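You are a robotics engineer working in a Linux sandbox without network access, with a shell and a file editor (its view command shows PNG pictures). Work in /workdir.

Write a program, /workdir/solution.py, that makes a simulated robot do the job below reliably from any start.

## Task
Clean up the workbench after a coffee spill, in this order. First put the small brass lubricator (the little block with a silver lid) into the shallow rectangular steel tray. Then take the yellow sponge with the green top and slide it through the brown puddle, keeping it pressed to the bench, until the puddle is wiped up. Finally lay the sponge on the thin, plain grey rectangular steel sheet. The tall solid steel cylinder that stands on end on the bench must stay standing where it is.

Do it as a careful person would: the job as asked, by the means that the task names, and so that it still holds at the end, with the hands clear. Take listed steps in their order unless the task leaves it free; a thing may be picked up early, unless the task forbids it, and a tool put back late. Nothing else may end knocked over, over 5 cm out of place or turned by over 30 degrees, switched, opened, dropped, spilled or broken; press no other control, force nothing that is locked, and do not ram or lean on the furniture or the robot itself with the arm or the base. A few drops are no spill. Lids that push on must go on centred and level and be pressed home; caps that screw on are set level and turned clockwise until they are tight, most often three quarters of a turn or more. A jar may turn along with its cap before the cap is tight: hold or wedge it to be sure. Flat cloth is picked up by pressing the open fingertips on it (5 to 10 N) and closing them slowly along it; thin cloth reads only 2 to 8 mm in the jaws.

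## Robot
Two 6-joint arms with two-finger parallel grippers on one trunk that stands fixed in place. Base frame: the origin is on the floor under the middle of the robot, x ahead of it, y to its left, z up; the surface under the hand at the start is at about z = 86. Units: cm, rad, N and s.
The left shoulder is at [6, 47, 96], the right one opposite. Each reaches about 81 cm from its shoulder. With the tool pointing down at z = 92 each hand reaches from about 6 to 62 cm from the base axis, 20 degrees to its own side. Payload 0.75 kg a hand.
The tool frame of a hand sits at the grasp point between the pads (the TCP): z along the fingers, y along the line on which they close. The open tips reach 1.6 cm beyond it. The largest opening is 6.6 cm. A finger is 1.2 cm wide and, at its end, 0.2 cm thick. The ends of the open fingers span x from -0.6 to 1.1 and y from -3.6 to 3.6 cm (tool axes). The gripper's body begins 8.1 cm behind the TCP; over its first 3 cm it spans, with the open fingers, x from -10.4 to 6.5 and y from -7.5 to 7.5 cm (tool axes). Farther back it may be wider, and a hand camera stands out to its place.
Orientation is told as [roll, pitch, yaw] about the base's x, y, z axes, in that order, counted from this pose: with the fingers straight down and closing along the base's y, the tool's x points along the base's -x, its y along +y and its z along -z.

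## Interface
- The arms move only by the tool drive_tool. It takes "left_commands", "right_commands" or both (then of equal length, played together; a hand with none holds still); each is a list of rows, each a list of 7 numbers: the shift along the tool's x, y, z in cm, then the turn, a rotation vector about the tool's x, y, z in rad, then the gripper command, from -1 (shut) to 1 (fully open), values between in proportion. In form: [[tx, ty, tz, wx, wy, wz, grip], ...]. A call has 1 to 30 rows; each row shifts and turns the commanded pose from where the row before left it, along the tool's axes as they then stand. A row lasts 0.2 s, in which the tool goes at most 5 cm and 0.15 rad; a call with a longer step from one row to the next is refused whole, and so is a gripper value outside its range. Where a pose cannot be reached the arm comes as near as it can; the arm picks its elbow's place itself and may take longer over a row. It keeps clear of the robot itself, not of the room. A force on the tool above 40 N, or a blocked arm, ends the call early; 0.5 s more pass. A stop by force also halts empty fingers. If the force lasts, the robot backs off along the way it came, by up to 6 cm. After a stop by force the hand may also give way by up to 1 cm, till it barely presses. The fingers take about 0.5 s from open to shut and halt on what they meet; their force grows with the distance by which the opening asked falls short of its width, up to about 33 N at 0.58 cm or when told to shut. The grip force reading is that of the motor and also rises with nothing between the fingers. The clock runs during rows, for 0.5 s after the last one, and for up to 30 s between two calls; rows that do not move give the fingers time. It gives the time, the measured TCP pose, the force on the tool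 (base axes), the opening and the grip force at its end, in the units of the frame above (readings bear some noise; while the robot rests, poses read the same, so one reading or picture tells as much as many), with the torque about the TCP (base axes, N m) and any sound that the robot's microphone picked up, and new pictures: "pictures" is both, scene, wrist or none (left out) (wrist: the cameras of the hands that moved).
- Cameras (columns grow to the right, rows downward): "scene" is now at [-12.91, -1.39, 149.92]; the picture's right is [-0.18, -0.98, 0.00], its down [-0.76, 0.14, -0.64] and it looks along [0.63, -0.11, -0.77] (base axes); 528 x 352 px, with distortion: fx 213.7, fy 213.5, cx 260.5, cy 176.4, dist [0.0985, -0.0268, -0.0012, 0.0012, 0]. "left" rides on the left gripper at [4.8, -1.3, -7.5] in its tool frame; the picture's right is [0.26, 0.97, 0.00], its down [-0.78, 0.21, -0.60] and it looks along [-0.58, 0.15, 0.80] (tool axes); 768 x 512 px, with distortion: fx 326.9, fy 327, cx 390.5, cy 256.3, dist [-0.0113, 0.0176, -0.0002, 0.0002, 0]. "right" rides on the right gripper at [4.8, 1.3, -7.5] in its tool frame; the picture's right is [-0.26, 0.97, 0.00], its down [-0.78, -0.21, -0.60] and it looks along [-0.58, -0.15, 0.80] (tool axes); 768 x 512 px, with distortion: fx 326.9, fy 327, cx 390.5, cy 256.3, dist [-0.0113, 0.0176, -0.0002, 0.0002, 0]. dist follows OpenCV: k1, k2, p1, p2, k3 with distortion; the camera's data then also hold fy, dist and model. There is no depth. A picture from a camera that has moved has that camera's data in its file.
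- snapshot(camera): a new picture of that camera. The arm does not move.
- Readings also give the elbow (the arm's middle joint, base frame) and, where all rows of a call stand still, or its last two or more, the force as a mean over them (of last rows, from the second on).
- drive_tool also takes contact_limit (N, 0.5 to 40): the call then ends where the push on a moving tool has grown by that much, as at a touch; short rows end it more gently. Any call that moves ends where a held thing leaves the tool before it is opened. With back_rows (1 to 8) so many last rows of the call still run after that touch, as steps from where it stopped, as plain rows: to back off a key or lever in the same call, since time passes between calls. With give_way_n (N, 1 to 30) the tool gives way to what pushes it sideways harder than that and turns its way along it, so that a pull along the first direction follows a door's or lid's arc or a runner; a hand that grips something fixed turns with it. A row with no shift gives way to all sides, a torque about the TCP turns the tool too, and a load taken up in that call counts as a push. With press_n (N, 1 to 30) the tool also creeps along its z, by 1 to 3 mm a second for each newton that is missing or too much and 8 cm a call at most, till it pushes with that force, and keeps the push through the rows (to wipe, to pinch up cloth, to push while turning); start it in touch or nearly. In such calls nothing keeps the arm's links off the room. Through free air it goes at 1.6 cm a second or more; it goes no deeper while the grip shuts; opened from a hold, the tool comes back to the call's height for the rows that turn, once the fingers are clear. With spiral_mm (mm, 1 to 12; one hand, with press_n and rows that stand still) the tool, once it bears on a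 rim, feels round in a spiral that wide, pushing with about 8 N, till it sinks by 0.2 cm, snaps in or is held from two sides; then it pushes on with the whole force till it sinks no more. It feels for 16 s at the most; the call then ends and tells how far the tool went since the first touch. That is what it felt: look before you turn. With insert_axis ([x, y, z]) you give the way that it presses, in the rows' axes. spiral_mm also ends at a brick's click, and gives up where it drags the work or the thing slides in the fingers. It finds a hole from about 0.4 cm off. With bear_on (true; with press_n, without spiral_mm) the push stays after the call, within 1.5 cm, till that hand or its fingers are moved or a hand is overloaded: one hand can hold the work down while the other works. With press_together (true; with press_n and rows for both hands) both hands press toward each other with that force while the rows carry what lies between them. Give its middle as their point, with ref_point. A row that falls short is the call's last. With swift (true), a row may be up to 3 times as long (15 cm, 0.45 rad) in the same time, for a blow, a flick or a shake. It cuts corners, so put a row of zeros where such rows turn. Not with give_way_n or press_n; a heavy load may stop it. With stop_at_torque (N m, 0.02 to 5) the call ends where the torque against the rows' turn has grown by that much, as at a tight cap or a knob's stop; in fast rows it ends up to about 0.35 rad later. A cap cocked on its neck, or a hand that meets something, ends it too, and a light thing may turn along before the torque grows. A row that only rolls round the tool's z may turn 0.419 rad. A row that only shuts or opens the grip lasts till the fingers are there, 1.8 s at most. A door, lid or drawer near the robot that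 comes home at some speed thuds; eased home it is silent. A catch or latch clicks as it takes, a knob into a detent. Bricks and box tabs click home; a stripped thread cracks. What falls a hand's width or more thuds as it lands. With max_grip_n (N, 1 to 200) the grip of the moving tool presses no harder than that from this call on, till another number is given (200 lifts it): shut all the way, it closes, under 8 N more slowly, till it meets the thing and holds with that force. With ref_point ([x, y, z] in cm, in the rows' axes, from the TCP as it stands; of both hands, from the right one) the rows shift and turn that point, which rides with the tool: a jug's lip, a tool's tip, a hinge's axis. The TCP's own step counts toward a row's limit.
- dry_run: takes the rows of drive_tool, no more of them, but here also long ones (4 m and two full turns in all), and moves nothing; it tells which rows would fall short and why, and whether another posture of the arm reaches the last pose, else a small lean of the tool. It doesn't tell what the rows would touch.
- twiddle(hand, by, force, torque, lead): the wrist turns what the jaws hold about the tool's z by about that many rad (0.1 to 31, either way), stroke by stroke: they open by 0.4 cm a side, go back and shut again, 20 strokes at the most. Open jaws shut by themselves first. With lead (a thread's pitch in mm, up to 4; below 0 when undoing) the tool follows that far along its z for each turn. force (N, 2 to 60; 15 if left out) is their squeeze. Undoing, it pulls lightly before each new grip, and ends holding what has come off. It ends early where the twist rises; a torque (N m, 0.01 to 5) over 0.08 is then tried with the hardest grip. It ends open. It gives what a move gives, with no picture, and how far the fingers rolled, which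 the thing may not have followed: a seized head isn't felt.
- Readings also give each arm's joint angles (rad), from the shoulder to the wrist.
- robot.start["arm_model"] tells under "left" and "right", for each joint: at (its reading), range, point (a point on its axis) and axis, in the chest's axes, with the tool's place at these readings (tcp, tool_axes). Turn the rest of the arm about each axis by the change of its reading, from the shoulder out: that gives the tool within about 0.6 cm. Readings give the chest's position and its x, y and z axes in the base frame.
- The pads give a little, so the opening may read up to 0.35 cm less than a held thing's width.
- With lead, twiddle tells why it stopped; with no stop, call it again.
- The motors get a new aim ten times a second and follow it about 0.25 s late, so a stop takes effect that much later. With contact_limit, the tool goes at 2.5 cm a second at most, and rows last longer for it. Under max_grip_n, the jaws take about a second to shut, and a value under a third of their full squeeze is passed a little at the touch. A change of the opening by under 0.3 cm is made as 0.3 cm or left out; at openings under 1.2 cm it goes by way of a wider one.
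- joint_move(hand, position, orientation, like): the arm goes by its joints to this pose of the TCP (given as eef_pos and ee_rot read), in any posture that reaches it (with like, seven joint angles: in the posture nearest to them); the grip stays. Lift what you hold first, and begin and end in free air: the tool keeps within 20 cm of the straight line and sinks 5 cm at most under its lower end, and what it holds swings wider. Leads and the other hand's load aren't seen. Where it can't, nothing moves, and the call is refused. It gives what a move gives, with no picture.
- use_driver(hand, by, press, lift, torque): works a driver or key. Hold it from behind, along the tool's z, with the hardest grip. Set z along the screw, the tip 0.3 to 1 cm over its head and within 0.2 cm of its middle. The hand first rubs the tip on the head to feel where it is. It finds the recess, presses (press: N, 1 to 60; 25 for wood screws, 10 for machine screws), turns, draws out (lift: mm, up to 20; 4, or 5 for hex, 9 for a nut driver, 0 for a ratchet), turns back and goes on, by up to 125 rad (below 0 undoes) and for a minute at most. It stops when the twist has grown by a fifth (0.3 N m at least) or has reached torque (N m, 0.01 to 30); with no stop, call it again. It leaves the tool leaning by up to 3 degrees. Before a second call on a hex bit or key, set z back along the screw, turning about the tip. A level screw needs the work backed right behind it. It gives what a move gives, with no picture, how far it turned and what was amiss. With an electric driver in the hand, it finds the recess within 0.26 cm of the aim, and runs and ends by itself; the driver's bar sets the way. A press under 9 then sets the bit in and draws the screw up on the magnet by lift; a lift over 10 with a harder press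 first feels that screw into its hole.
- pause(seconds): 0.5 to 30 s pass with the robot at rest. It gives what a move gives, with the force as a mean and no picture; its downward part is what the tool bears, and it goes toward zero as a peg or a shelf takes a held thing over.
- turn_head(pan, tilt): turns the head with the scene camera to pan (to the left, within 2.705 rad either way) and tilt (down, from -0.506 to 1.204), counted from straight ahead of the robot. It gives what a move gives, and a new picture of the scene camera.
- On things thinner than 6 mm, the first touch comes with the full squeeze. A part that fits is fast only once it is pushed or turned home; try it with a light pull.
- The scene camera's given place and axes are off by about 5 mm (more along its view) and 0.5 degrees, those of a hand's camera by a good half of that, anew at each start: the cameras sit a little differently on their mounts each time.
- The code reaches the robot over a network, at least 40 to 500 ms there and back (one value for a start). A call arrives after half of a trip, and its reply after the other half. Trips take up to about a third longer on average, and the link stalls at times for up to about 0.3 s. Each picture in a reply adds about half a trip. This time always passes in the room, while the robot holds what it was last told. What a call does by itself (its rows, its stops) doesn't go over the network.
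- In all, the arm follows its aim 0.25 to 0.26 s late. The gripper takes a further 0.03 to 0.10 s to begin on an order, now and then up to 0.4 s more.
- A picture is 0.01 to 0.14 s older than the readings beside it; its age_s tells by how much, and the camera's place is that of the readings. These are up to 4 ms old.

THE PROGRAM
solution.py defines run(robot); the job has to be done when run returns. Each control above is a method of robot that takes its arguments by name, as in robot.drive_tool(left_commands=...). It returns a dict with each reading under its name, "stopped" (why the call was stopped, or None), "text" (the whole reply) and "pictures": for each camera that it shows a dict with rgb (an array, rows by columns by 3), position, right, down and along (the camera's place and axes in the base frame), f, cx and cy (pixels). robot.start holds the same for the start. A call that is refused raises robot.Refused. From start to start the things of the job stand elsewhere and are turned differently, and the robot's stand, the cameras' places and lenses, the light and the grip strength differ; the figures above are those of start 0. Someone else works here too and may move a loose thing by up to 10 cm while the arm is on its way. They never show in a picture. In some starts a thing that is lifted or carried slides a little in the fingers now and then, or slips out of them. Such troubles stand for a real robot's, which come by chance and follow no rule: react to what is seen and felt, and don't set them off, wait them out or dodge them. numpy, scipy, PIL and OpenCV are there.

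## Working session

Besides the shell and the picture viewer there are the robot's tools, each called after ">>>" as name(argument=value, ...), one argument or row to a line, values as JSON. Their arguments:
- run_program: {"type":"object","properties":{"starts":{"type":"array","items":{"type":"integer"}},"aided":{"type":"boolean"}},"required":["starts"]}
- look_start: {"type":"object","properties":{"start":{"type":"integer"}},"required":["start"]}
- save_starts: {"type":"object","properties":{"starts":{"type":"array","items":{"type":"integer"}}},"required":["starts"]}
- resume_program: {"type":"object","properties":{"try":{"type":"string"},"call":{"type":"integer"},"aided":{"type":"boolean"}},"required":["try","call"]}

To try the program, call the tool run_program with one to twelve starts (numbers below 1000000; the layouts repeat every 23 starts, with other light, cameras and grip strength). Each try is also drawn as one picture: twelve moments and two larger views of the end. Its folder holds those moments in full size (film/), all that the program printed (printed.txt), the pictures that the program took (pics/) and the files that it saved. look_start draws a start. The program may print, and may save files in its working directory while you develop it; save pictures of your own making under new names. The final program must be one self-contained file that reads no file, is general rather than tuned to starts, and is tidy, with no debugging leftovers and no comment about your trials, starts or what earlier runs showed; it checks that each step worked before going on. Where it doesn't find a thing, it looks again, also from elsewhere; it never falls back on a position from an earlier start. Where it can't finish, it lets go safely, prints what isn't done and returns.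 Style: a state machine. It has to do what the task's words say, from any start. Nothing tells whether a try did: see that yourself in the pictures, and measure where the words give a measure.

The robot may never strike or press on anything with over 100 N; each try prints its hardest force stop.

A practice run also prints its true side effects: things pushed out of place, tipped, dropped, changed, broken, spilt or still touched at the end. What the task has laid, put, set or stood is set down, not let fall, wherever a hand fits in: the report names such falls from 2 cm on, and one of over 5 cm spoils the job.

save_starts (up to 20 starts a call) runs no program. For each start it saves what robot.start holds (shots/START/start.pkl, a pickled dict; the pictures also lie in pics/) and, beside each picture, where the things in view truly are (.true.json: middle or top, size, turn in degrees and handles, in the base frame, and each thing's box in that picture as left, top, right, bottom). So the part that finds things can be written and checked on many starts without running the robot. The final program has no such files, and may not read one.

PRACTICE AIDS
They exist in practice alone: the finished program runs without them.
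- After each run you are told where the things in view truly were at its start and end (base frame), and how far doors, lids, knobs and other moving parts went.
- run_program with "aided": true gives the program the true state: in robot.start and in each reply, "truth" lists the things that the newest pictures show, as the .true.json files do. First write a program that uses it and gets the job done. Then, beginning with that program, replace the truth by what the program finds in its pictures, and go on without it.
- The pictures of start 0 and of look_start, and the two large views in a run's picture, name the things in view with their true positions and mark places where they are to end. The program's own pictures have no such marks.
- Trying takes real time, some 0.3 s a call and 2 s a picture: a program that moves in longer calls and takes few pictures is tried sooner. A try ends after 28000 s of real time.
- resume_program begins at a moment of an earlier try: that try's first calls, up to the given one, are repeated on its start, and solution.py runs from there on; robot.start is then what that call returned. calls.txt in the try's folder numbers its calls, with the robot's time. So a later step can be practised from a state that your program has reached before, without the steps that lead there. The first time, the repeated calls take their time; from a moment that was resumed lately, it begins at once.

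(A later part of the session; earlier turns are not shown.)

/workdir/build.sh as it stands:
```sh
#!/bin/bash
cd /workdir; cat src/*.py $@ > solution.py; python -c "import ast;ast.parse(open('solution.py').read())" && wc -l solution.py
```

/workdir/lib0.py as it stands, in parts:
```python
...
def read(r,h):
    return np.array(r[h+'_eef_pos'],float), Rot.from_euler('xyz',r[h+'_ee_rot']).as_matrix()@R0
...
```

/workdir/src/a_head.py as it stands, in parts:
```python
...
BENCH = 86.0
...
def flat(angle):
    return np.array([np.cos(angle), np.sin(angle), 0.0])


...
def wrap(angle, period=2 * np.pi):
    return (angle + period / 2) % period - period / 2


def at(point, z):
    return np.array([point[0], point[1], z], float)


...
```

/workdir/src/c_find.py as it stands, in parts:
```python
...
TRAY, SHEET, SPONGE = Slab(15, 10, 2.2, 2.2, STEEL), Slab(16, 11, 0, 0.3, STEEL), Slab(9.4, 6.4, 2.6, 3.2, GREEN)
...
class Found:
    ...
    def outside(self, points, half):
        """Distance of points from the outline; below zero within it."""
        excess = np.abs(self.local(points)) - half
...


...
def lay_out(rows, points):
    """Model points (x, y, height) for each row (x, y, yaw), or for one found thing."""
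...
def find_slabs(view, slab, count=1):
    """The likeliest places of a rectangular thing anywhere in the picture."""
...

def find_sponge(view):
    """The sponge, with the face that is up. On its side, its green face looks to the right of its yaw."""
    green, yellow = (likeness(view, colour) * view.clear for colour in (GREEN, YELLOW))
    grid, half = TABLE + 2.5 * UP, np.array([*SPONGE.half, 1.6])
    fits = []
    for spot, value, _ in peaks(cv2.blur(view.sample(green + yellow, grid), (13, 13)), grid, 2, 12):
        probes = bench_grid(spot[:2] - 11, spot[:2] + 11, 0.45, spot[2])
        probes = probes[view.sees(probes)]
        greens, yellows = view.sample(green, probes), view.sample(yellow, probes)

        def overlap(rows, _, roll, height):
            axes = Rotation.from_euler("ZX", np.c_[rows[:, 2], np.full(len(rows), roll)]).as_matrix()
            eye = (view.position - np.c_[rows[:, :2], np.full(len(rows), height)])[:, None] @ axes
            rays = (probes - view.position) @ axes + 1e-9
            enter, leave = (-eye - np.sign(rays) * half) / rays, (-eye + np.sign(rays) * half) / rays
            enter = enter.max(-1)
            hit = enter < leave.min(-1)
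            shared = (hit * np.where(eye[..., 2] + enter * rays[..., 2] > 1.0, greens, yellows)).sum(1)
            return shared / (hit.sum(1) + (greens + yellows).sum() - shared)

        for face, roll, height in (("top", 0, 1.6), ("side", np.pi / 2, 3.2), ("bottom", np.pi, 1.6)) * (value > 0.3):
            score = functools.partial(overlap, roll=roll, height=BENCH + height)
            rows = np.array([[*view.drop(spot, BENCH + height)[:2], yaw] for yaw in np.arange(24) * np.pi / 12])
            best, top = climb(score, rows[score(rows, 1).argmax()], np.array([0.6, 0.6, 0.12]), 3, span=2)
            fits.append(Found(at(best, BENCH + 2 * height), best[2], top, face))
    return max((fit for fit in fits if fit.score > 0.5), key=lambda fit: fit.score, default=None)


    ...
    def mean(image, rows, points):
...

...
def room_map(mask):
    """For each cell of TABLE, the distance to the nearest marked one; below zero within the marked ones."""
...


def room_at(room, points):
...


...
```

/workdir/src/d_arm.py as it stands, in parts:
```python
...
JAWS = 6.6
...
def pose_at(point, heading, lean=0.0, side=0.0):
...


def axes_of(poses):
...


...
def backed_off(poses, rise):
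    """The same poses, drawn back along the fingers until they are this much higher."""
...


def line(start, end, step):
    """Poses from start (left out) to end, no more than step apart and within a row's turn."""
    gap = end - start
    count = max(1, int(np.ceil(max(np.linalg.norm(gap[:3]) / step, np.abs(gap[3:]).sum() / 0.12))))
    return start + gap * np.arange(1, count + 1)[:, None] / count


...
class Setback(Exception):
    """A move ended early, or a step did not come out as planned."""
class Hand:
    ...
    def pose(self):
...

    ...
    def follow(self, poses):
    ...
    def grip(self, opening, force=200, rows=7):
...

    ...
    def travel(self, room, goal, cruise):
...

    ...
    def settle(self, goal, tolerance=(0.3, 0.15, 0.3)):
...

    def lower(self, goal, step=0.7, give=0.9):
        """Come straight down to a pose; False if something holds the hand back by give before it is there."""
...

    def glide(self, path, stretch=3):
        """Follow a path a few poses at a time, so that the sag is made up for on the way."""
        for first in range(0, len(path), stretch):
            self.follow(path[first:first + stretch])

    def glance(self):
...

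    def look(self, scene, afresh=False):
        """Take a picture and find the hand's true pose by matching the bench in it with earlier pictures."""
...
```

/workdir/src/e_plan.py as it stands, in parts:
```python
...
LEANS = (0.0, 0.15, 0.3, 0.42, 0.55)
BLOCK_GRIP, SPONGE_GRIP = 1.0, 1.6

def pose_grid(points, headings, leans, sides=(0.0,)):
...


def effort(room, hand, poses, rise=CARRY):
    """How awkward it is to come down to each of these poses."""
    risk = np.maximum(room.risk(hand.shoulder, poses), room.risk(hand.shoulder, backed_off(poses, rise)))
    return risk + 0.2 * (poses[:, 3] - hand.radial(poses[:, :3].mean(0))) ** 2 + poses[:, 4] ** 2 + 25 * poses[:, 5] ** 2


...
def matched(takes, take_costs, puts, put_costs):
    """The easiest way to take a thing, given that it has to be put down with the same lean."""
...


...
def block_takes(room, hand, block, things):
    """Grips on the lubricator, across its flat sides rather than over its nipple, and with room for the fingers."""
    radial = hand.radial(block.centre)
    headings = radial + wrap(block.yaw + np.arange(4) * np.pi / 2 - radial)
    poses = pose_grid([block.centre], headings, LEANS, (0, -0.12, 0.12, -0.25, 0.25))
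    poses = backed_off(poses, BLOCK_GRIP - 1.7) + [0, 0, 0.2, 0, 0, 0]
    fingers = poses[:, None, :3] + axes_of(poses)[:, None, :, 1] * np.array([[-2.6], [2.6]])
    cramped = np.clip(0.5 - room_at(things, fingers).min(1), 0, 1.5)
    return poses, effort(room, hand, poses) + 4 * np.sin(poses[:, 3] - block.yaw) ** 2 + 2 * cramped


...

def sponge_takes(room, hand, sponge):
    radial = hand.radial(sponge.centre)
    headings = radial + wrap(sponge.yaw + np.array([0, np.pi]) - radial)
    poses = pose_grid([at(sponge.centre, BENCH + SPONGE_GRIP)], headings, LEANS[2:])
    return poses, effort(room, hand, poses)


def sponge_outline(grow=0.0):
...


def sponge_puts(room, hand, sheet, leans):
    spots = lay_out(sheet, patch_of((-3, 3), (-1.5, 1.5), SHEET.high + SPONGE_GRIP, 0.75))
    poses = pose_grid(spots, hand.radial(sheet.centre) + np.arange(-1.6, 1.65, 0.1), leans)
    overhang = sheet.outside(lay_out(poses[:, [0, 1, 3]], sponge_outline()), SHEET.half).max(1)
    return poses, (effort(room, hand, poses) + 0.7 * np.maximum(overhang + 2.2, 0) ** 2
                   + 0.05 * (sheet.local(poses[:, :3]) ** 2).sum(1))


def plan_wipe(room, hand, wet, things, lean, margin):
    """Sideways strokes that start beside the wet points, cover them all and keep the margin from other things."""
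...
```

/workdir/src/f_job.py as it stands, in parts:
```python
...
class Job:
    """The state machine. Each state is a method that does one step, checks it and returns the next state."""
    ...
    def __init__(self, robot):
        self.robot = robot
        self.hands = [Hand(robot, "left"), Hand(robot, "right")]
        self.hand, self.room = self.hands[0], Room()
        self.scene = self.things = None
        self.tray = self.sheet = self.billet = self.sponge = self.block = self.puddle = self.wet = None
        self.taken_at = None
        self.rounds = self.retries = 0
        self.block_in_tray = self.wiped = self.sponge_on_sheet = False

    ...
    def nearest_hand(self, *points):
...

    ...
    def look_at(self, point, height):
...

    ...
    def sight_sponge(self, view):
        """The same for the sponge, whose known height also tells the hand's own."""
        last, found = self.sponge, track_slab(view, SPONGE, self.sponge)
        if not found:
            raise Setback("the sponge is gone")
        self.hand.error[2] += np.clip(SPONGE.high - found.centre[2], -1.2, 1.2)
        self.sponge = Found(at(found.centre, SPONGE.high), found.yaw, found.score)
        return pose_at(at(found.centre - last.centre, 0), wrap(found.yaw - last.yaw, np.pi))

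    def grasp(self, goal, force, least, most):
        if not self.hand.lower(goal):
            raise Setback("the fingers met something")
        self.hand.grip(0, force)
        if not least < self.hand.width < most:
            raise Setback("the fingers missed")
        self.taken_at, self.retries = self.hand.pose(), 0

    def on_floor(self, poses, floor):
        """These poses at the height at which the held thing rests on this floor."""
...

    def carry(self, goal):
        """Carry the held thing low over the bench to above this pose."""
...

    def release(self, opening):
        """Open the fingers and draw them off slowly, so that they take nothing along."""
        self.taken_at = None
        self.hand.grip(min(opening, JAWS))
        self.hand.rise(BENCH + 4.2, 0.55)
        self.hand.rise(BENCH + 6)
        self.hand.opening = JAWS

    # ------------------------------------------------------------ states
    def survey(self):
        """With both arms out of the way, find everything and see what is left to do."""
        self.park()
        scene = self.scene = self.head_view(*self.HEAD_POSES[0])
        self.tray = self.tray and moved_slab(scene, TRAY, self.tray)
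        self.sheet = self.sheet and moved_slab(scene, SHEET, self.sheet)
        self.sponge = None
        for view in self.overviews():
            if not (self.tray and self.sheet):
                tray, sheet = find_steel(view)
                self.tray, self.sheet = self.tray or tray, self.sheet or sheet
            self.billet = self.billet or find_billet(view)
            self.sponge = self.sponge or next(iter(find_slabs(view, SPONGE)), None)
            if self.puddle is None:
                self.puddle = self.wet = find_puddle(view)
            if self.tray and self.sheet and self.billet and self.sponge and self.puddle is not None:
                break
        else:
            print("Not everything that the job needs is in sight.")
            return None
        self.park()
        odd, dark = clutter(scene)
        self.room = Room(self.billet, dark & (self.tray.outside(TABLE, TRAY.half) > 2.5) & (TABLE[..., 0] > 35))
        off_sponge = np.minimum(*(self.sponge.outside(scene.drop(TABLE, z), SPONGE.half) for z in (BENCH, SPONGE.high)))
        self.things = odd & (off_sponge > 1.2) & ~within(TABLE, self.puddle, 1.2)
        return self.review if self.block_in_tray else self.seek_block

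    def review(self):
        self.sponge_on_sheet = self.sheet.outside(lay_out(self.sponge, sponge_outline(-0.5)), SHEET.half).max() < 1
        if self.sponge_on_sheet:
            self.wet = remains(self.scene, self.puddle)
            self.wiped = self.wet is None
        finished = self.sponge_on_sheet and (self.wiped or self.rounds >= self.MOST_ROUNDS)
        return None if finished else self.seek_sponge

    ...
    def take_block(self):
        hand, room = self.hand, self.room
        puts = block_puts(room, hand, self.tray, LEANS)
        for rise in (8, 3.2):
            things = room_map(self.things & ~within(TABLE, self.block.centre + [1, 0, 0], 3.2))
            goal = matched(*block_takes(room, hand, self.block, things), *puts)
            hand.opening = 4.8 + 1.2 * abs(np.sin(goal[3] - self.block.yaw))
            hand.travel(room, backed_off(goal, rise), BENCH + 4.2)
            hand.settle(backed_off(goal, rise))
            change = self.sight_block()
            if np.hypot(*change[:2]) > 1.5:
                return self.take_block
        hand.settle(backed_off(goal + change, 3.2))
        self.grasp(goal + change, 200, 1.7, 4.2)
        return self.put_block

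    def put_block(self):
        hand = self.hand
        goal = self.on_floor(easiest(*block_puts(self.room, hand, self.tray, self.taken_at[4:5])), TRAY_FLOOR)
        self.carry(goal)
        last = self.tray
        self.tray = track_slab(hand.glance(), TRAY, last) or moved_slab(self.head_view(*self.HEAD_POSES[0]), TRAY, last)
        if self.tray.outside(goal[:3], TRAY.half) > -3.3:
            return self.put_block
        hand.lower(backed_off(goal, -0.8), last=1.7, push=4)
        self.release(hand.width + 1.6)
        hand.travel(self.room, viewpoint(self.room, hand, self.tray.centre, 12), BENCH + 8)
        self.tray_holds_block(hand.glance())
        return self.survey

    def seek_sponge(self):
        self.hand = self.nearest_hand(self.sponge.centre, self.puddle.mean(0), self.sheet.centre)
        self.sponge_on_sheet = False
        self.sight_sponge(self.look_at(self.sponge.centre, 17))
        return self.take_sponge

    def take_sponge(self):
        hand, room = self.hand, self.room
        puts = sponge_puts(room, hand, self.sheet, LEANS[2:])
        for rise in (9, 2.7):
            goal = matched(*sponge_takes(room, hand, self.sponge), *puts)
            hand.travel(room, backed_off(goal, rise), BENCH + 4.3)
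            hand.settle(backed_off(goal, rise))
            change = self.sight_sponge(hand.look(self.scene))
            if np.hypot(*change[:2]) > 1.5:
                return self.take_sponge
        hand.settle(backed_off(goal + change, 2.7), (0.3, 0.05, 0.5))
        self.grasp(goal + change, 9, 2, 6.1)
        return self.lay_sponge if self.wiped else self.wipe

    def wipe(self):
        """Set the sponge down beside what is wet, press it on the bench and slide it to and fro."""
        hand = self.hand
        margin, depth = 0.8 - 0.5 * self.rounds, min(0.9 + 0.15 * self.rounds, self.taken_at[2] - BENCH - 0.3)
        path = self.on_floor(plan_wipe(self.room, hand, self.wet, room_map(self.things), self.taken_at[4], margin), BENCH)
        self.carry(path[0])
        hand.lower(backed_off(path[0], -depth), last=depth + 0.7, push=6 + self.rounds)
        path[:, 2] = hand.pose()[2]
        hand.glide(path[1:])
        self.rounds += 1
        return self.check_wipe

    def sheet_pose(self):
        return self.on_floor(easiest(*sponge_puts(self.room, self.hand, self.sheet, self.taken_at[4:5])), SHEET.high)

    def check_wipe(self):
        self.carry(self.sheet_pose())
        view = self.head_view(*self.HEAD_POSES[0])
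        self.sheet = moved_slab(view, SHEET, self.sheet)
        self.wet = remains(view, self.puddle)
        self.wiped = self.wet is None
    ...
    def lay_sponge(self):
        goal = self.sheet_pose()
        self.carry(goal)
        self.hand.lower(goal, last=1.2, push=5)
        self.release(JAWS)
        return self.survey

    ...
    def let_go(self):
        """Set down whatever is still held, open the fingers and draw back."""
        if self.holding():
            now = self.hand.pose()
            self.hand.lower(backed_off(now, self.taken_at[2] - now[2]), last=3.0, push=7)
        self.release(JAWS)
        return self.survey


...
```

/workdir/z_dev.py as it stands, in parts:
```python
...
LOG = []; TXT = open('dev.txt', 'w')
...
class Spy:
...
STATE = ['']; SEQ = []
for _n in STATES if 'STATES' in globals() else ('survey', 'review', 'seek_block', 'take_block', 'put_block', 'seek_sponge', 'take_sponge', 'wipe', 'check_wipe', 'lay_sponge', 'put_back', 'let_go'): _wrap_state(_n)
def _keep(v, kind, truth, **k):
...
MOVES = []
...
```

View /workdir/v/m1.png

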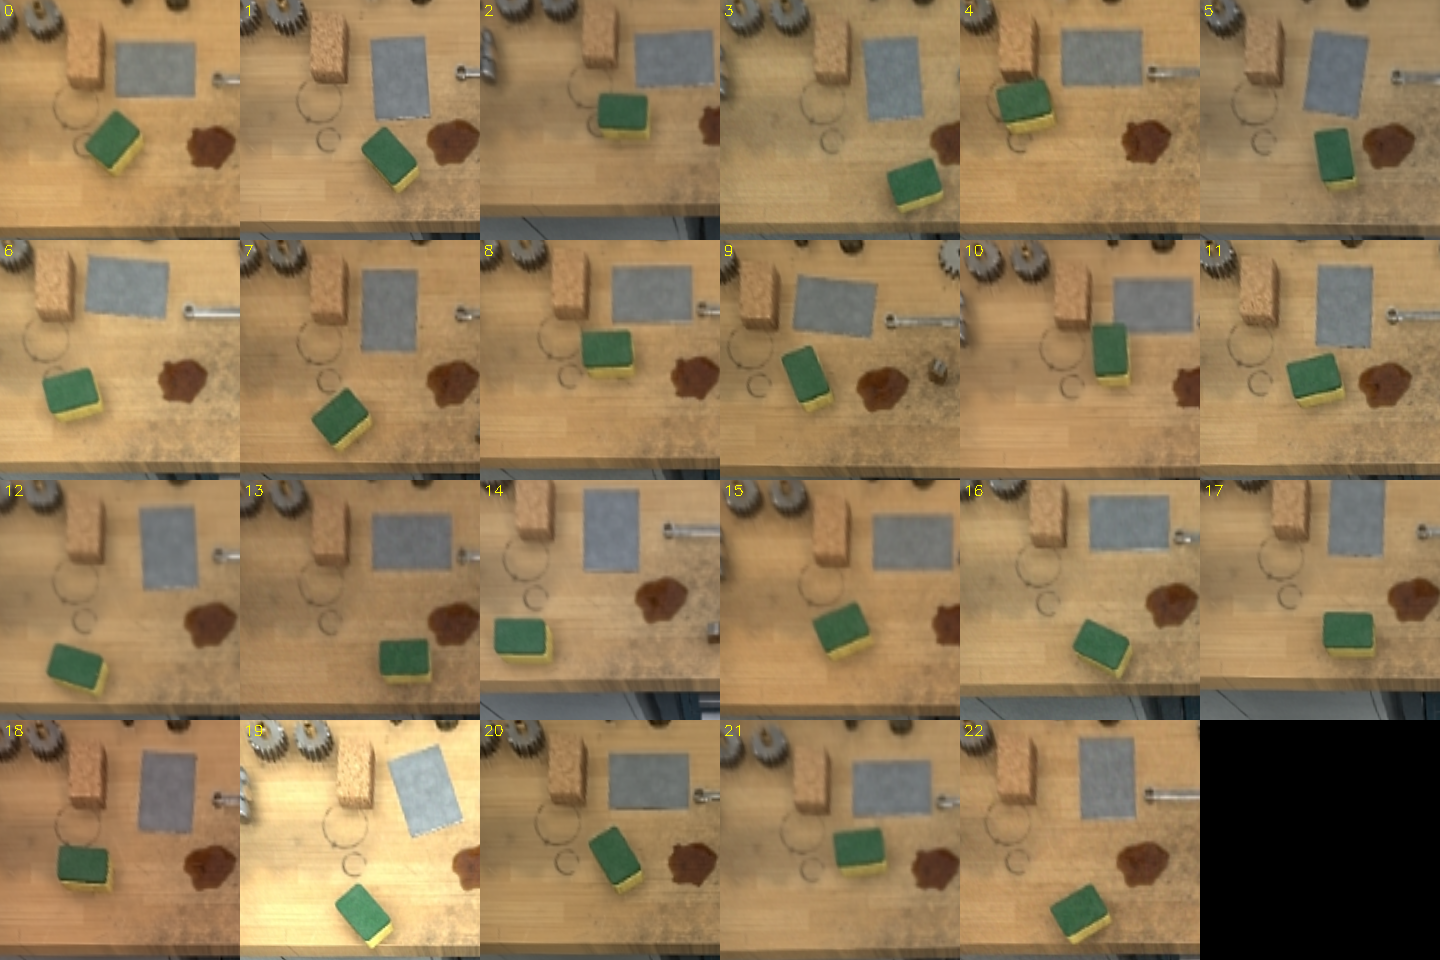

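```bash
cd /workdir && cp -r src old/src_v2 && python - <<'E'
import re
def sub(f,a,b):
    s=open(f).read(); assert s.count(a)==1,(f,a,s.count(a)); open(f,'w').write(s.replace(a,b))
sub('src/d_arm.py','''def line(start, end, step):''','''def ahead(poses, distance):
    """The same poses, moved on along their heading."""
    poses = np.array(poses)
    poses[..., 0] += distance * np.cos(poses[..., 3])
    poses[..., 1] += distance * np.sin(poses[..., 3])
    return poses


def line(start, end, step):''')
sub('src/d_arm.py','''    def glide(self, path, stretch=3):
        """Follow a path a few poses at a time, so that the sag is made up for on the way."""
        for first in range(0, len(path), stretch):
            self.follow(path[first:first + stretch])
''','''    def glide(self, path, stretch=3, give=np.inf):
        """Follow a path a few poses at a time and make up for the sag, but bear down by no more than give."""
        least = self.sag[2] - give
        for first in range(0, len(path), stretch):
            self.follow(path[first:first + stretch])
            self.sag[2] = max(self.sag[2], least)
''')
sub('src/e_plan.py','BLOCK_GRIP, SPONGE_GRIP = 1.0, 1.6','BLOCK_GRIP, SPONGE_GRIP = 1.0, 1.2\nMOUTH = 6.8')
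sub('src/e_plan.py','''def sponge_takes(room, hand, sponge):
    radial = hand.radial(sponge.centre)
    headings = radial + wrap(sponge.yaw + np.array([0, np.pi]) - radial)
    poses = pose_grid([at(sponge.centre, BENCH + SPONGE_GRIP)], headings, LEANS[2:])
    return poses, effort(room, hand, poses)
''','''def sponge_takes(room, hand, sponge, things):
    """Grips across the sponge's middle. The fingers slide in from MOUTH behind it, so they need room there."""
    radial = hand.radial(sponge.centre)
    headings = radial + wrap(sponge.yaw + np.array([0, np.pi]) - radial)
    poses = pose_grid([at(sponge.centre, BENCH + SPONGE_GRIP)], headings, LEANS[2:])
    mouths = ahead(poses, -MOUTH)
    return poses, (np.maximum(effort(room, hand, poses), effort(room, hand, mouths))
                   + np.clip(1 - room_at(things, fingertips(mouths, JAWS)).min(1), 0, 2))
''')
sub('src/e_plan.py','''    fingers = poses[:, None, :3] + axes_of(poses)[:, None, :, 1] * np.array([[-2.6], [2.6]])
    cramped = np.clip(0.5 - room_at(things, fingers).min(1), 0, 1.5)
''','''    cramped = np.clip(0.5 - room_at(things, fingertips(poses, 4.8)).min(1), 0, 1.5)
''')
sub('src/e_plan.py','''def effort(room''','''def fingertips(poses, opening):
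    return poses[:, None, :3] + axes_of(poses)[:, None, :, 1] * np.array([[-1], [1]]) * (opening / 2 + 0.2)


def effort(room''')
sub('src/e_plan.py','''def sponge_puts(room, hand, sheet, leans):
''','''def sponge_puts(room, hand, sheet, leans):
    """Places well within the sheet, from which the fingers can slide out backwards without going far beyond it."""
''')
sub('src/e_plan.py','''    return poses, (effort(room, hand, poses) + 0.7 * np.maximum(overhang + 2.2, 0) ** 2
''','''    beyond = sheet.outside(fingertips(ahead(poses, -MOUTH), JAWS), SHEET.half).max(1)
    return poses, (effort(room, hand, poses) + 0.7 * np.maximum(overhang + 2.2, 0) ** 2 + 0.1 * np.maximum(beyond, 0) ** 2
''')
f='src/f_job.py'
sub(f,'''        self.taken_at = None
        self.rounds''','''        self.taken_at, self.astride = None, False
        self.rounds''')
sub(f,'''        self.hand.error[2] += np.clip(SPONGE.high - found.centre[2], -1.2, 1.2)
''','''        if abs(SPONGE.high - found.centre[2]) > 0.2:
            self.hand.error[2] += np.clip(SPONGE.high - found.centre[2], -1.2, 1.2)
''')
sub(f,'''    def grasp(self, goal, force, least, most):
        if not self.hand.lower(goal):
            raise Setback("the fingers met something")
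        self.hand.grip(0, force)
''','''    def lined_up(self, pose, distance):
        """The pose in line with the sponge as it was last seen, this far short of its middle."""
        heading = pose[3] + wrap(self.sponge.yaw - pose[3], np.pi)
        return ahead(pose_at(at(self.sponge.centre, BENCH + SPONGE_GRIP), heading, pose[4]), -distance)

    def descend(self, goal):
        if not self.hand.lower(goal):
            raise Setback("the hand met something on its way down")

    def touch_down(self, goal, depth, give):
        """Lower the held thing to this pose and by up to depth beyond it, until the arm is held back by give."""
        self.hand.lower(backed_off(goal, 0.9))
        if self.hand.pose()[2] > goal[2] + 2:
            raise Setback("the held thing met something on its way down")
        self.hand.lower(backed_off(goal, -depth), 0.3, give)

    def grasp(self, force, least, most):
        self.hand.grip(0, force)
''')
sub(f,'''    def release(self, opening):
        """Open the fingers and draw them off slowly, so that they take nothing along."""
        self.taken_at = None
        self.hand.grip(min(opening, JAWS))
        self.hand.rise(BENCH + 4.2, 0.55)
        self.hand.rise(BENCH + 6)
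        self.hand.opening = JAWS
''','''    def slide_out(self, distance):
        """Leave the sponge backwards: fingers that rise beside it would catch its upper edge."""
        start = self.hand.pose()
        end = ahead(start, -distance)
        end[2] = max(end[2], BENCH + SPONGE_GRIP)
        self.hand.glide(line(start, end, 0.9), 2, give=0.5)

    def release(self, opening):
        """Open the fingers and draw them off so that they take nothing along."""
        astride, self.taken_at, self.astride = self.astride, None, False
        self.hand.grip(min(opening, JAWS))
        if astride and self.hand.pose()[2] < BENCH + 4:
            self.slide_out(MOUTH)
        self.hand.rise(BENCH + 6)
        self.hand.opening = JAWS
''')
sub(f,'''next(iter(find_slabs(view, SPONGE)), None)''','find_sponge(view)')
sub(f,'''        self.sponge_on_sheet = self.sheet.outside(lay_out(self.sponge, sponge_outline(-0.5)), SHEET.half).max() < 1
''','''        overhang = self.sheet.outside(lay_out(self.sponge, sponge_outline(-0.5)), SHEET.half).max()
        self.sponge_on_sheet = overhang < 1 and self.sponge.face != "side"
''')
sub(f,'''        self.grasp(goal + change, 200, 1.7, 4.2)
''','''        self.descend(goal + change)
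        self.grasp(200, 1.7, 4.2)
''')
sub(f,'''        hand.lower(backed_off(goal, -0.8), last=1.7, push=4)
''','''        self.touch_down(goal, 0.8, 0.45)
''')
s=open(f).read()
a=s.index('    def seek_sponge'); b=s.index('    def sheet_pose')
s=s[:a]+'''    def seek_sponge(self):
        self.hand = self.nearest_hand(self.sponge.centre, self.puddle.mean(0), self.sheet.centre)
        self.sponge_on_sheet = False
        view = self.look_at(self.sponge.centre, 17)
        self.sponge = find_sponge(view) or self.sponge
        if self.sponge.face == "side":
            return self.tip_sponge
        self.sight_sponge(view)
        return self.approach_sponge

    def tip_sponge(self):
        """The sponge stands on a long side: push it over with the shut fingers, so that its green face is up."""
        hand, way = self.hand, flat(self.sponge.yaw + np.pi / 2)
        start = pose_at(at(self.sponge.centre - 3.8 * way, BENCH + 5.2), hand.radial(self.sponge.centre), 0.15)
        hand.opening = 0
        hand.travel(self.room, backed_off(start, 3), BENCH + 9)
        self.descend(start)
        hand.glide(line(start, start + np.r_[5.8 * way, 0, 0, 0], 0.6), 5)
        hand.rise(BENCH + 9)
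        return self.let_go

    def approach_sponge(self):
        """Bring the open fingers down just before one end of the sponge."""
        hand, room = self.hand, self.room
        puts = sponge_puts(room, hand, self.sheet, LEANS[2:])
        for rise in (9, 3.5):
            goal = matched(*sponge_takes(room, hand, self.sponge, room_map(self.things)), *puts)
            hover = backed_off(ahead(goal, -MOUTH + min(rise - 3.5, 4)), rise)
            hand.travel(room, hover, BENCH + 4.5)
            hand.settle(hover)
            if np.hypot(*self.sight_sponge(hand.look(self.scene))[:2]) > 1.5:
                return self.approach_sponge
        self.descend(self.lined_up(goal, MOUTH))
        self.lane = goal
        return self.aim_at_sponge

    def aim_at_sponge(self):
        """The jaws are only a millimetre wider than the sponge, so they are lined up with it by the camera."""
        hand = self.hand
        for distance, tolerance in ((6.6, (0.3, 0.15, 0.3)), (6.1, (0.15, 0.03, 0.25))):
            hand.settle(self.lined_up(self.lane, distance), tolerance)
            if np.hypot(*self.sight_sponge(hand.glance())[:2]) > 1:
                return self.approach_sponge
        self.lane = self.lined_up(self.lane, 0)
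        hand.glide([ahead(self.lane, -distance) for distance in (5.85, 5.6, 5.35)], 1)
        return self.take_sponge

    def take_sponge(self):
        """Slide the fingers along the sponge's sides to its middle, and watch that they do not push it away."""
        hand, self.astride = self.hand, True
        reached = ahead(self.lane, -5.35)
        for stride in (0.9, 1.5, 1.5, 1.5, 1.5, 1.5):
            start, reached = reached, ahead(reached, stride)
            hand.glide(line(start, reached, 0.5), 1)
            change = self.sight_sponge(hand.glance())
            short = (self.sponge.centre - hand.pose()[:3]) @ flat(reached[3])
            if short < 0.75:
                self.grasp(8, 3.3, 6.1)
                return self.lay_sponge if self.wiped else self.wipe
            if np.hypot(*change[:2]) > 0.2 * stride or abs(change[3]) > 0.02:
                if short > 3.7:
                    break
                hand.grip(0, 8)
                hand.grip(JAWS)
        self.slide_out(min(max(MOUTH - short, 2), MOUTH))
        self.astride = False
        return self.aim_at_sponge

    def wipe(self):
        """Set the sponge down beside what is wet, press it on the bench and slide it to and fro."""
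        hand = self.hand
        margin = 0.8 - 0.5 * self.rounds
        path = self.on_floor(plan_wipe(self.room, hand, self.wet, room_map(self.things), self.taken_at[4], margin), BENCH)
        self.carry(path[0])
        self.touch_down(path[0], 0.9 + 0.1 * self.rounds, 0.35 + 0.1 * self.rounds)
        path[:, 2] = hand.pose()[2]
        hand.glide(path[1:], give=0.5)
        self.rounds += 1
        return self.check_wipe

'''+s[b:]
open(f,'w').write(s)
sub(f,'''        self.hand.lower(goal, last=1.2, push=5)
''','''        self.touch_down(goal, 0.2, 0.35)
''')
sub(f,'''            self.hand.lower(backed_off(now, self.taken_at[2] - now[2]), last=3.0, push=7)
''','''            self.hand.lower(backed_off(now, self.taken_at[2] - now[2]), 0.5, 0.7)
''')
sub(f,'self.taken_at, self.astride = None, False\n        self.rounds','self.taken_at, self.lane, self.astride = None, None, False\n        self.rounds')
sub('z_dev.py',"'take_sponge',","'tip_sponge', 'approach_sponge', 'aim_at_sponge', 'take_sponge',")
E
cat > e_h2.py <<'E'

def run(robot):
    spy = Spy(robot); job = Job(spy); out = open('exp.txt', 'w')
    def p(*a): print(*a, end=' ', file=out, flush=True)
    _sight = Job.sight_sponge
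    def sight(self, view):
        c = _sight(self, view)
        if STATE[0] == 'take_sponge':
            q = self.hand.pose(); f = flat(q[3]); s = flat(q[3] + np.pi / 2)
            p(f"[{(self.sponge.centre - q[:3]) @ f:.1f} lat{(q - self.lane)[:3] @ s:+.2f} p{c[:3] @ f:+.1f},{c[:3] @ s:+.1f} t{np.degrees(c[3]):+.0f}]")
        return c
    Job.sight_sponge = sight
    _take = Job.take_sponge
    def take(self):
        q = self.hand.pose(); p(f"\n lat0{(q - self.lane)[:3] @ flat(q[3] + np.pi / 2):+.2f}"); return _take(self)
    take.__name__ = 'take_sponge'; Job.take_sponge = take
    try:
        job.block_in_tray = True; job.survey(); state = job.seek_sponge; n = 0
        for _ in range(70):
            try: state = state()
            except Setback as e: p('SETBACK', e); state = job.let_go
            if state.__name__ == 'wipe':
                p('OK', job.hand.width, 'lean %.2f' % job.lane[4]); n += 1
                if n >= 14: break
                job.taken_at = None; job.hand.grip(JAWS); job.slide_out(MOUTH); job.astride = False; state = job.aim_at_sponge
    except Exception: traceback.print_exc(file=out)
    pickle.dump(LOG, open('log.pkl', 'wb')); pickle.dump(MOVES, open('moves.pkl', 'wb'))
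E
./build.sh z_dev.py e_h2.py
```

```text
1389 solution.py
```

>>> run_program(
  starts=[1,10,12],
  aided=true,
)

```text
start 1: the program ran to its end; ended at 1110 s after 782 calls; force stops 0; side effects: sanding block was pushed out of place; sponge is still touched; picture: runs/024_start1/film.png
truly, at the start (base frame, cm): brass lubricator middle [30.2, -11.0, 87.5], turned -165.0 degrees; steel parts tray middle [45.4, -21.7, 87.1], turned -177.0 degrees; sponge middle [33.7, 17.5, 87.6]; steel tender panel middle [51.1, 16.1, 86.1], turned -176.0 degrees; steel billet middle [45.1, -44.6, 93.0], turned -54.0 degrees; 15 mm spanner middle [52.0, -4.5, 86.4], turned -88.0 degrees; sanding block middle [55.5, 29.5, 87.5], turned -2.0 degrees
truly, at the end (base frame, cm): brass lubricator middle [30.2, -11.0, 87.5], turned -165.0 degrees; steel parts tray middle [45.4, -21.7, 87.1], turned -177.0 degrees; sponge middle [33.6, 46.6, 111.4]; steel tender panel middle [51.1, 16.1, 86.1], turned -176.0 degrees; steel billet middle [45.1, -44.6, 93.0], turned -54.0 degrees; hammer middle [51.5, 66.0, 87.6], turned -88.0 degrees; mesh rig crank middle [61.0, -44.1, 90.0], turned to 0.0 degrees (shut 0.0, open 360.0); bronze bush middle [63.0, 47.0, 88.2], slid to 0.0 (shut 0.0, open 1.3); gear with a started bush middle [63.0, 47.0, 87.0], turned -90.0 degrees; spoke's cross strip middle [63.0, 59.0, 86.4], turned to 0.0 degrees (shut 0.0, open 360.0); spoke with an unset rivet middle [63.0, 59.0, 86.5], turned -85.0 degrees; sanding block middle [61.8, 28.7, 87.5], turned -20.0 degrees; bronze bush middle [66.8, 38.4, 88.2], slid to 0.0 (shut 0.0, open 1.3); gear with a started bush middle [66.8, 38.4, 87.0], turned -86.0 degrees
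truly, parts that move: bronze bush slides from 0 (shut) to 13 (open) mm: 0 at the start, 0 to 0 on the way, 0 at the end; spoke's cross strip turns from 0 (shut) to 360 (open) degrees: 0 at the start, 0 to 0 on the way, 0 at the end; mesh rig crank turns from 0 (shut) to 360 (open) degrees: 0 at the start, 0 to 0 on the way, 0 at the end; bath timer turns from 0 (shut) to 180 (open) degrees: 0 at the start, 0 to 0 on the way, 0 at the end; top tool chest drawer slides from 0 (shut) to 375 (open) mm: 0 at the start, 0 to 0 on the way, 0 at the end
Not everything that the job needs is in sight.

start 10: the program ran to its end; ended at 241 s after 183 calls; force stops 0; side effects: sponge is still touched; picture: runs/024_start10/film.png
truly, at the start (base frame, cm): brass lubricator middle [32.8, -13.2, 87.5], turned 150.0 degrees; steel parts tray middle [47.9, -30.8, 87.1], turned -168.0 degrees; sponge middle [43.8, 16.9, 87.6]; steel tender panel middle [55.0, 9.0, 86.1], turned -90.0 degrees; steel billet middle [37.7, -44.0, 93.0], turned 38.0 degrees; 15 mm spanner middle [52.0, -9.5, 86.4], turned -88.0 degrees; sanding block middle [55.5, 24.5, 87.5], turned -2.0 degrees; new change gear middle [65.0, -15.0, 86.6], turned -90.0 degrees; oily eccentric middle [68.0, 7.0, 86.8], turned -40.0 degrees
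truly, at the end (base frame, cm): brass lubricator middle [32.8, -13.2, 87.5], turned 150.0 degrees; steel parts tray middle [47.9, -30.8, 87.1], turned -168.0 degrees; sponge middle [32.5, 48.0, 111.9]; steel tender panel middle [55.0, 9.0, 86.1], turned -90.0 degrees; steel billet middle [37.7, -44.0, 93.0], turned 38.0 degrees; hammer middle [51.5, 61.0, 87.6], turned -88.0 degrees; mesh rig crank middle [61.0, -49.1, 90.0], turned to 0.0 degrees (shut 0.0, open 360.0); bronze bush middle [63.0, 42.0, 88.2], slid to 0.0 (shut 0.0, open 1.3); gear with a started bush middle [63.0, 42.0, 87.0], turned -90.0 degrees; spoke's cross strip middle [63.0, 54.0, 86.4], turned to 0.0 degrees (shut 0.0, open 360.0); spoke with an unset rivet middle [63.0, 54.0, 86.5], turned -85.0 degrees; sanding block middle [55.5, 24.5, 87.5], turned -2.0 degrees; drilled steel strake middle [55.2, 70.8, 86.4], turned -88.0 degrees; bronze bush middle [63.0, 33.0, 88.2], slid to 0.0 (shut 0.0, open 1.3); gear with a started bush middle [63.0, 33.0, 87.0], turned -90.0 degrees; drilled steel strake middle [58.6, 71.4, 86.4], turned -90.0 degrees
truly, parts that move: spoke's cross strip turns from 0 (shut) to 360 (open) degrees: 0 at the start, 0 to 0 on the way, 0 at the end; bronze bush slides from 0 (shut) to 13 (open) mm: 0 at the start, 0 to 0 on the way, 0 at the end; mesh rig crank turns from 0 (shut) to 360 (open) degrees: 0 at the start, 0 to 0 on the way, 0 at the end; bath timer turns from 0 (shut) to 180 (open) degrees: 0 at the start, 0 to 0 on the way, 0 at the end
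Not everything that the job needs is in sight.

start 12: the program ran to its end; ended at 671 s after 492 calls; force stops 0; side effects: sponge on the floor; sponge was dropped, not set down; picture: runs/024_start12/film.png
truly, at the start (base frame, cm): brass lubricator middle [31.5, -2.4, 87.5], turned 71.0 degrees; steel parts tray middle [58.9, -30.0, 87.1], turned -117.0 degrees; sponge middle [28.3, 30.8, 87.6]; steel tender panel middle [53.5, 13.8, 86.1], turned 3.0 degrees; steel billet middle [35.9, -47.9, 93.0], turned -72.0 degrees; 15 mm spanner middle [52.0, -4.5, 86.4], turned -88.0 degrees; sanding block middle [55.5, 29.5, 87.5], turned -2.0 degrees; new change gear middle [65.0, -10.0, 86.6], turned -90.0 degrees; top tool chest drawer middle [41.6, -29.0, 66.5], slid to 0.0 (shut 0.0, open 37.5); mesh rig crank middle [61.0, -44.1, 90.0], turned to 0.0 degrees (shut 0.0, open 360.0); oily eccentric middle [68.0, 12.0, 86.8], turned -40.0 degrees
truly, at the end (base frame, cm): brass lubricator middle [31.5, -2.4, 87.5], turned 71.0 degrees; steel parts tray middle [58.9, -30.0, 87.1], turned -117.0 degrees; steel tender panel middle [53.5, 13.8, 86.1], turned 3.0 degrees; steel billet middle [35.9, -47.9, 93.0], turned -72.0 degrees; hammer middle [51.5, 66.0, 87.6], turned -88.0 degrees; mesh rig crank middle [61.0, -44.1, 90.0], turned to 0.0 degrees (shut 0.0, open 360.0); sanding block middle [55.5, 29.5, 87.5], turned -2.0 degrees; bronze bush middle [63.0, 47.0, 88.2], slid to 0.0 (shut 0.0, open 1.3); gear with a started bush middle [63.0, 47.0, 87.0], turned -90.0 degrees; bronze bush middle [63.0, 38.0, 88.2], slid to 0.0 (shut 0.0, open 1.3); gear with a started bush middle [63.0, 38.0, 87.0], turned -90.0 degrees; spoke's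 cross strip middle [63.0, 59.0, 86.4], turned to 0.0 degrees (shut 0.0, open 360.0); spoke with an unset rivet middle [63.0, 59.0, 86.5], turned -85.0 degrees
truly, parts that move: top tool chest drawer slides from 0 (shut) to 375 (open) mm: 0 at the start, 0 to 0 on the way, 0 at the end; mesh rig crank turns from 0 (shut) to 360 (open) degrees: 0 at the start, 0 to 0 on the way, 0 at the end; bronze bush slides from 0 (shut) to 13 (open) mm: 0 at the start, 0 to 0 on the way, 0 at the end; spoke's cross strip turns from 0 (shut) to 360 (open) degrees: 0 at the start, 0 to 0 on the way, 0 at the end
Not everything that the job needs is in sight.
```

```bash
cd /workdir; for s in 1 10 12; do echo "== $s"; cut -c1-260 runs/024_start$s/exp.txt; echo; done
```

```text
== 1

 lat0+0.14 [4.3 lat-0.00 p-0.1,+0.0 t-0] [3.0 lat+0.03 p+0.2,-0.1 t-1] [2.1 lat-0.10 p+0.5,-0.2 t-1] [1.0 lat+0.07 p+0.4,+0.3 t+4] [-0.2 lat+0.08 p+0.3,-0.1 t+0] OK 4.55 lean 0.30 
 lat0-0.00 [4.4 lat+0.06 p-0.1,+0.0 t+0] [3.1 lat-0.02 p+0.2,-0.1 t-2] [2.3 lat+0.09 p+0.7,+0.1 t+2] [1.5 lat-0.00 p+0.5,-0.1 t-2] [0.0 lat-0.03 p+0.3,+0.0 t-0] OK 4.49 lean 0.30 
 lat0-0.03 [4.4 lat+0.03 p-0.0,+0.0 t-0] [2.9 lat+0.03 p+0.0,-0.0 t-1] [1.6 lat-0.02 p+0.2,-0.1 t-2] [1.4 lat+0.08 p+1.3,+0.1 t+2] [1.4 lat+0.08 p+1.3,+0.1 t+2] [1.2 lat-0.11 p+1.4,-0.2 t-1] 
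 lat0+0.00 [4.4 lat-0.03 p+0.0,+0.0 t+0] [2.9 lat-0.01 p+0.0,-0.0 t+0] [1.6 lat+0.04 p+0.2,-0.0 t-1] [0.5 lat+0.03 p+0.3,+0.0 t+2] OK 4.5 lean 0.30 
 lat0+0.02 [4.6 lat-0.04 p+0.2,-0.1 t-2] 
 lat0+0.01 [4.5 lat-0.00 p-0.0,-0.0 t-0] [3.0 lat+0.01 p+0.2,-0.1 t-0] [2.0 lat-0.05 p+0.2,+0.1 t-0] [0.9 lat+0.05 p+0.5,+0.1 t-1] [0.6 lat-0.04 p+1.4,-0.1 t-2] OK 4.48 lean 0.30 
 lat0-0.12 [4.7 lat+0.07 p+0.3,+0.2 t+2] 
 lat0-0.04 [4.5 lat+0.09 p-0.0,+0.0 t+0] [2.9 lat-0.02 p-0.0,+0.0 t+0] [1.3 lat-0.01 p-0.0,-0.0 t-0] [0.1 lat-0.12 p+0.2,-0.2 t-1] OK 4.54 lean 0.30 
 lat0-0.09 [4.4 lat+0.00 p-0.1,+0.0 t-0] [3.3 lat-0.10 p+0.3,-0.1 t-0] [2.4 lat-0.14 p+0.7,-0.0 t+0] [1.5 lat+0.13 p+0.7,+0.3 t+3] [0.8 lat-0.18 p+0.7,-0.4 t-5] [-0.3 lat-0.02 p+0.4,+0.2 t+2] OK 4.52 lean 0.30 
 lat0-0.02 [4.4 lat+0.11 p+0.0,+0.1 t+0] [3.2 lat+0.07 p+0.4,+0.1 t+2] [2.7 lat-0.11 p+0.8,-0.1 t-0] [1.7 lat-0.03 p+0.6,-0.1 t-5] [0.7 lat+0.10 p+0.4,+0.1 t+4] OK 4.67 lean 0.30 
 lat0+0.07 [4.3 lat+0.02 p-0.1,+0.0 t+0] [3.1 lat-0.04 p+0.2,-0.0 t+0] [1.7 lat+0.07 p+0.2,+0.2 t+1] [0.8 lat+0.12 p+0.5,-0.1 t+1] [-0.3 lat-0.06 p+0.3,-0.1 t-4] OK 4.54 lean 0.30 
 lat0-0.02 [4.5 lat-0.05 p-0.1,+0.0 t-0] [3.2 lat+0.13 p+0.3,+0.1 t+0] [2.3 lat-0.02 p+0.7,-0.1 t-1] [1.6 lat+0.07 p+0.8,+0.0 t+0] [1.3 lat+0.02 p+1.1,-0.1 t-6] [1.1 lat-0.04 p+1.4,-0.0 t+0] 
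 lat0+0.08 [4.6 lat+0.02 p+0.1,-0.0 t-0] [3.5 lat+0.00 p+0.4,+0.1 t+2] [2.6 lat+0.09 p+0.7,+0.1 t+2] [2.4 lat-0.00 p+1.1,-0.2 t-3] [1.8 lat-0.10 p+0.9,-0.1 t+0] [1.2 lat+0.04 p+0.9,+0.1 t-1] 
 lat0-0.02 [4.4 lat+0.03 p+0.1,+0.0 t+1] [3.0 lat-0.08 p+0.0,-0.0 t-0] [1.9 lat+0.05 p+0.2,+0.1 t+1] [1.2 lat+0.12 p+0.9,-0.1 t-2] [-0.0 lat-0.02 p+0.3,-0.1 t-0] OK 4.27 lean 0.30 
 lat0+0.23 [4.5 lat-0.07 p-0.1,+0.0 t+0] [3.2 lat-0.11 p+0.3,-0.1 t-0] [2.6 lat-0.11 p+0.8,+0.1 t+1] [1.7 lat+0.16 p+0.7,+0.2 t+2] [1.3 lat-0.05 p+1.1,-0.3 t-7] [0.1 lat+0.09 p+0.4,+0.1 t+4] OK 4.39 lean 0.30 
 lat0+0.11 [4.5 lat-0.16 p+0.1,-0.0 t-0] [3.1 lat+0.02 p+0.1,+0.0 t+0] [1.8 lat+0.14 p+0.2,+0.1 t+1] [1.1 lat-0.04 p+0.9,-0.2 t-6] [0.3 lat-0.05 p+0.6,+0.0 t+2] OK 4.42 lean 0.30 
 lat0+0.04 [4.5 lat-0.08 p+0.0,+0.0 t+0] [3.1 lat+0.13 p+0.2,+0.1 t+1] [1.9 lat+0.07 p+0.2,-0.1 t+0] [0.6 lat+0.08 p+0.2,+0.0 t+1] OK 4.48 lean 0.30 
 lat0-0.01 [4.6 lat+0.01 p+0.0,+0.0 t-0] [3.7 lat+0.12 p+0.6,+0.1 t-4] 
 lat0+0.01 [4.5 lat-0.05 p-0.0,-0.0 t+0] [3.6 lat+0.10 p+0.6,+0.0 t-4] [2.9 lat-0.05 p+0.9,-0.4 t-6] [2.6 lat-0.01 p+1.0,-0.2 t-6] [2.5 lat-0.13 p+1.4,-0.3 t-4] [2.4 lat+0.00 p+1.4,+0.1 t-5] SETBACK the sponge is gone Traceback (most recent call last):
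  File "solution.py", line 1384, in run
    if state.__name__ == 'wipe':
       ^^^^^^^^^^^^^^
AttributeError: 'NoneType' object has no attribute '__name__'. Did you mean: '__ne__'?

== 10

 lat0-0.04 [4.5 lat-0.08 p+0.0,-0.1 t+0] [3.3 lat+0.05 p+0.2,+0.1 t+1] [2.4 lat-0.06 p+0.6,-0.1 t-2] [0.9 lat-0.08 p+0.1,-0.0 t-1] [-0.6 lat+0.07 p-0.1,+0.1 t+1] OK 4.52 lean 0.42 
 lat0-0.01 [4.5 lat+0.08 p+0.1,+0.0 t+0] [3.3 lat-0.04 p+0.3,-0.0 t-1] [1.7 lat+0.01 p-0.0,-0.0 t-0] [0.3 lat-0.06 p-0.0,-0.1 t-1] OK 4.6 lean 0.42 
 lat0-0.06 [4.4 lat-0.02 p-0.0,+0.0 t-0] [3.2 lat-0.05 p+0.3,-0.2 t-2] [1.8 lat+0.10 p+0.0,+0.1 t-2] [0.4 lat-0.01 p+0.0,+0.0 t-0] OK 4.41 lean 0.42 
 lat0-0.02 [4.5 lat-0.05 p-0.0,-0.1 t+0] [3.2 lat+0.05 p+0.2,+0.1 t+1] [1.8 lat+0.09 p+0.1,-0.0 t-1] [0.5 lat+0.00 p+0.3,-0.1 t-7] OK 4.52 lean 0.42 SETBACK the sponge is gone Traceback (most recent call last):
  File "solution.py", line 1384, in run
    if state.__name__ == 'wipe':
       ^^^^^^^^^^^^^^
AttributeError: 'NoneType' object has no attribute '__name__'. Did you mean: '__ne__'?

== 12

 lat0+0.04 [4.5 lat-0.04 p-0.0,-0.0 t+0] [3.1 lat+0.01 p+0.0,+0.1 t+0] [1.7 lat-0.11 p+0.3,-0.3 t-4] [0.8 lat-0.08 p+0.6,+0.1 t+0] [-0.5 lat-0.00 p+0.1,+0.1 t+1] OK 4.85 lean 0.30 
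 lat0+0.01 [4.5 lat-0.06 p-0.0,-0.0 t-0] [3.1 lat-0.05 p+0.2,+0.0 t-0] [2.0 lat+0.07 p+0.4,-0.0 t+0] [1.2 lat-0.04 p+0.7,-0.1 t-2] [0.1 lat-0.07 p+0.3,-0.0 t-3] OK 4.83 lean 0.30 
 lat0-0.01 [4.6 lat-0.01 p+0.1,-0.1 t-1] [3.4 lat+0.17 p+0.6,+0.3 t+2] [2.7 lat-0.05 p+0.4,-0.1 t+2] [1.5 lat+0.00 p+0.5,-0.1 t-5] [0.6 lat+0.05 p+0.5,+0.1 t+3] OK 4.86 lean 0.30 
 lat0+0.03 [4.6 lat+0.08 p+0.2,+0.1 t+0] 
 lat0-0.08 [4.7 lat-0.09 p+0.3,-0.1 t-1] 
 lat0-0.02 [4.8 lat+0.07 p+0.3,-0.1 t-3] 
 lat0+0.00 [4.7 lat+0.17 p+0.2,+0.1 t+1] 
 lat0+0.08 [4.4 lat+0.01 p-0.1,-0.0 t+0] [3.2 lat+0.13 p+0.4,+0.1 t+1] [2.4 lat-0.05 p+0.6,-0.1 t+1] [1.3 lat+0.01 p+0.5,+0.0 t-1] [0.1 lat+0.05 p+0.3,-0.0 t-1] OK 4.83 lean 0.30 
 lat0-0.08 [4.4 lat+0.11 p+0.0,+0.1 t+0] [3.2 lat-0.03 p+0.2,-0.0 t+0] [2.2 lat-0.03 p+0.5,-0.1 t+1] [1.1 lat+0.01 p+0.5,-0.0 t-2] [0.4 lat-0.09 p+0.6,-0.0 t-2] OK 4.85 lean 0.30 
 lat0-0.05 [4.7 lat-0.12 p+0.2,-0.2 t-2] 
 lat0+0.07 [4.6 lat-0.21 p+0.2,-0.1 t-1] 
 lat0+0.03 [4.5 lat+0.04 p-0.0,-0.0 t+0] [3.4 lat+0.15 p+0.4,+0.1 t+0] [2.4 lat-0.02 p+0.5,-0.2 t-3] [2.3 lat-0.00 p+1.4,-0.0 t-0] [1.4 lat-0.17 p+0.5,-0.1 t-1] [0.1 lat+0.05 p+0.3,+0.3 t+5] OK 4.69 lean 0.30 
 lat0-0.05 [4.7 lat+0.03 p+0.3,-0.1 t-4] 
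 lat0-0.09 [4.4 lat-0.04 p-0.0,+0.0 t-0] [3.4 lat+0.20 p+0.5,+0.1 t+1] [2.7 lat-0.09 p+0.9,-0.3 t-3] [1.9 lat-0.05 p+0.5,+0.1 t+1] [0.9 lat+0.03 p+0.7,+0.2 t+1] [-0.1 lat-0.05 p+0.4,-0.1 t-2] OK 4.81 lean 0.30 
 lat0+0.08 [4.5 lat-0.10 p+0.0,-0.0 t+0] [3.6 lat-0.02 p+0.6,+0.1 t+0] [2.8 lat+0.06 p+0.6,-0.0 t-0] [1.6 lat-0.03 p+0.4,-0.2 t-2] [2.0 lat+0.15 p+1.9,+0.3 t-5] SETBACK the sponge is gone Traceback (most recent call last):
  File "solution.py", line 1384, in run
    if state.__name__ == 'wipe':
       ^^^^^^^^^^^^^^
AttributeError: 'NoneType' object has no attribute '__name__'. Did you mean: '__ne__'?
```

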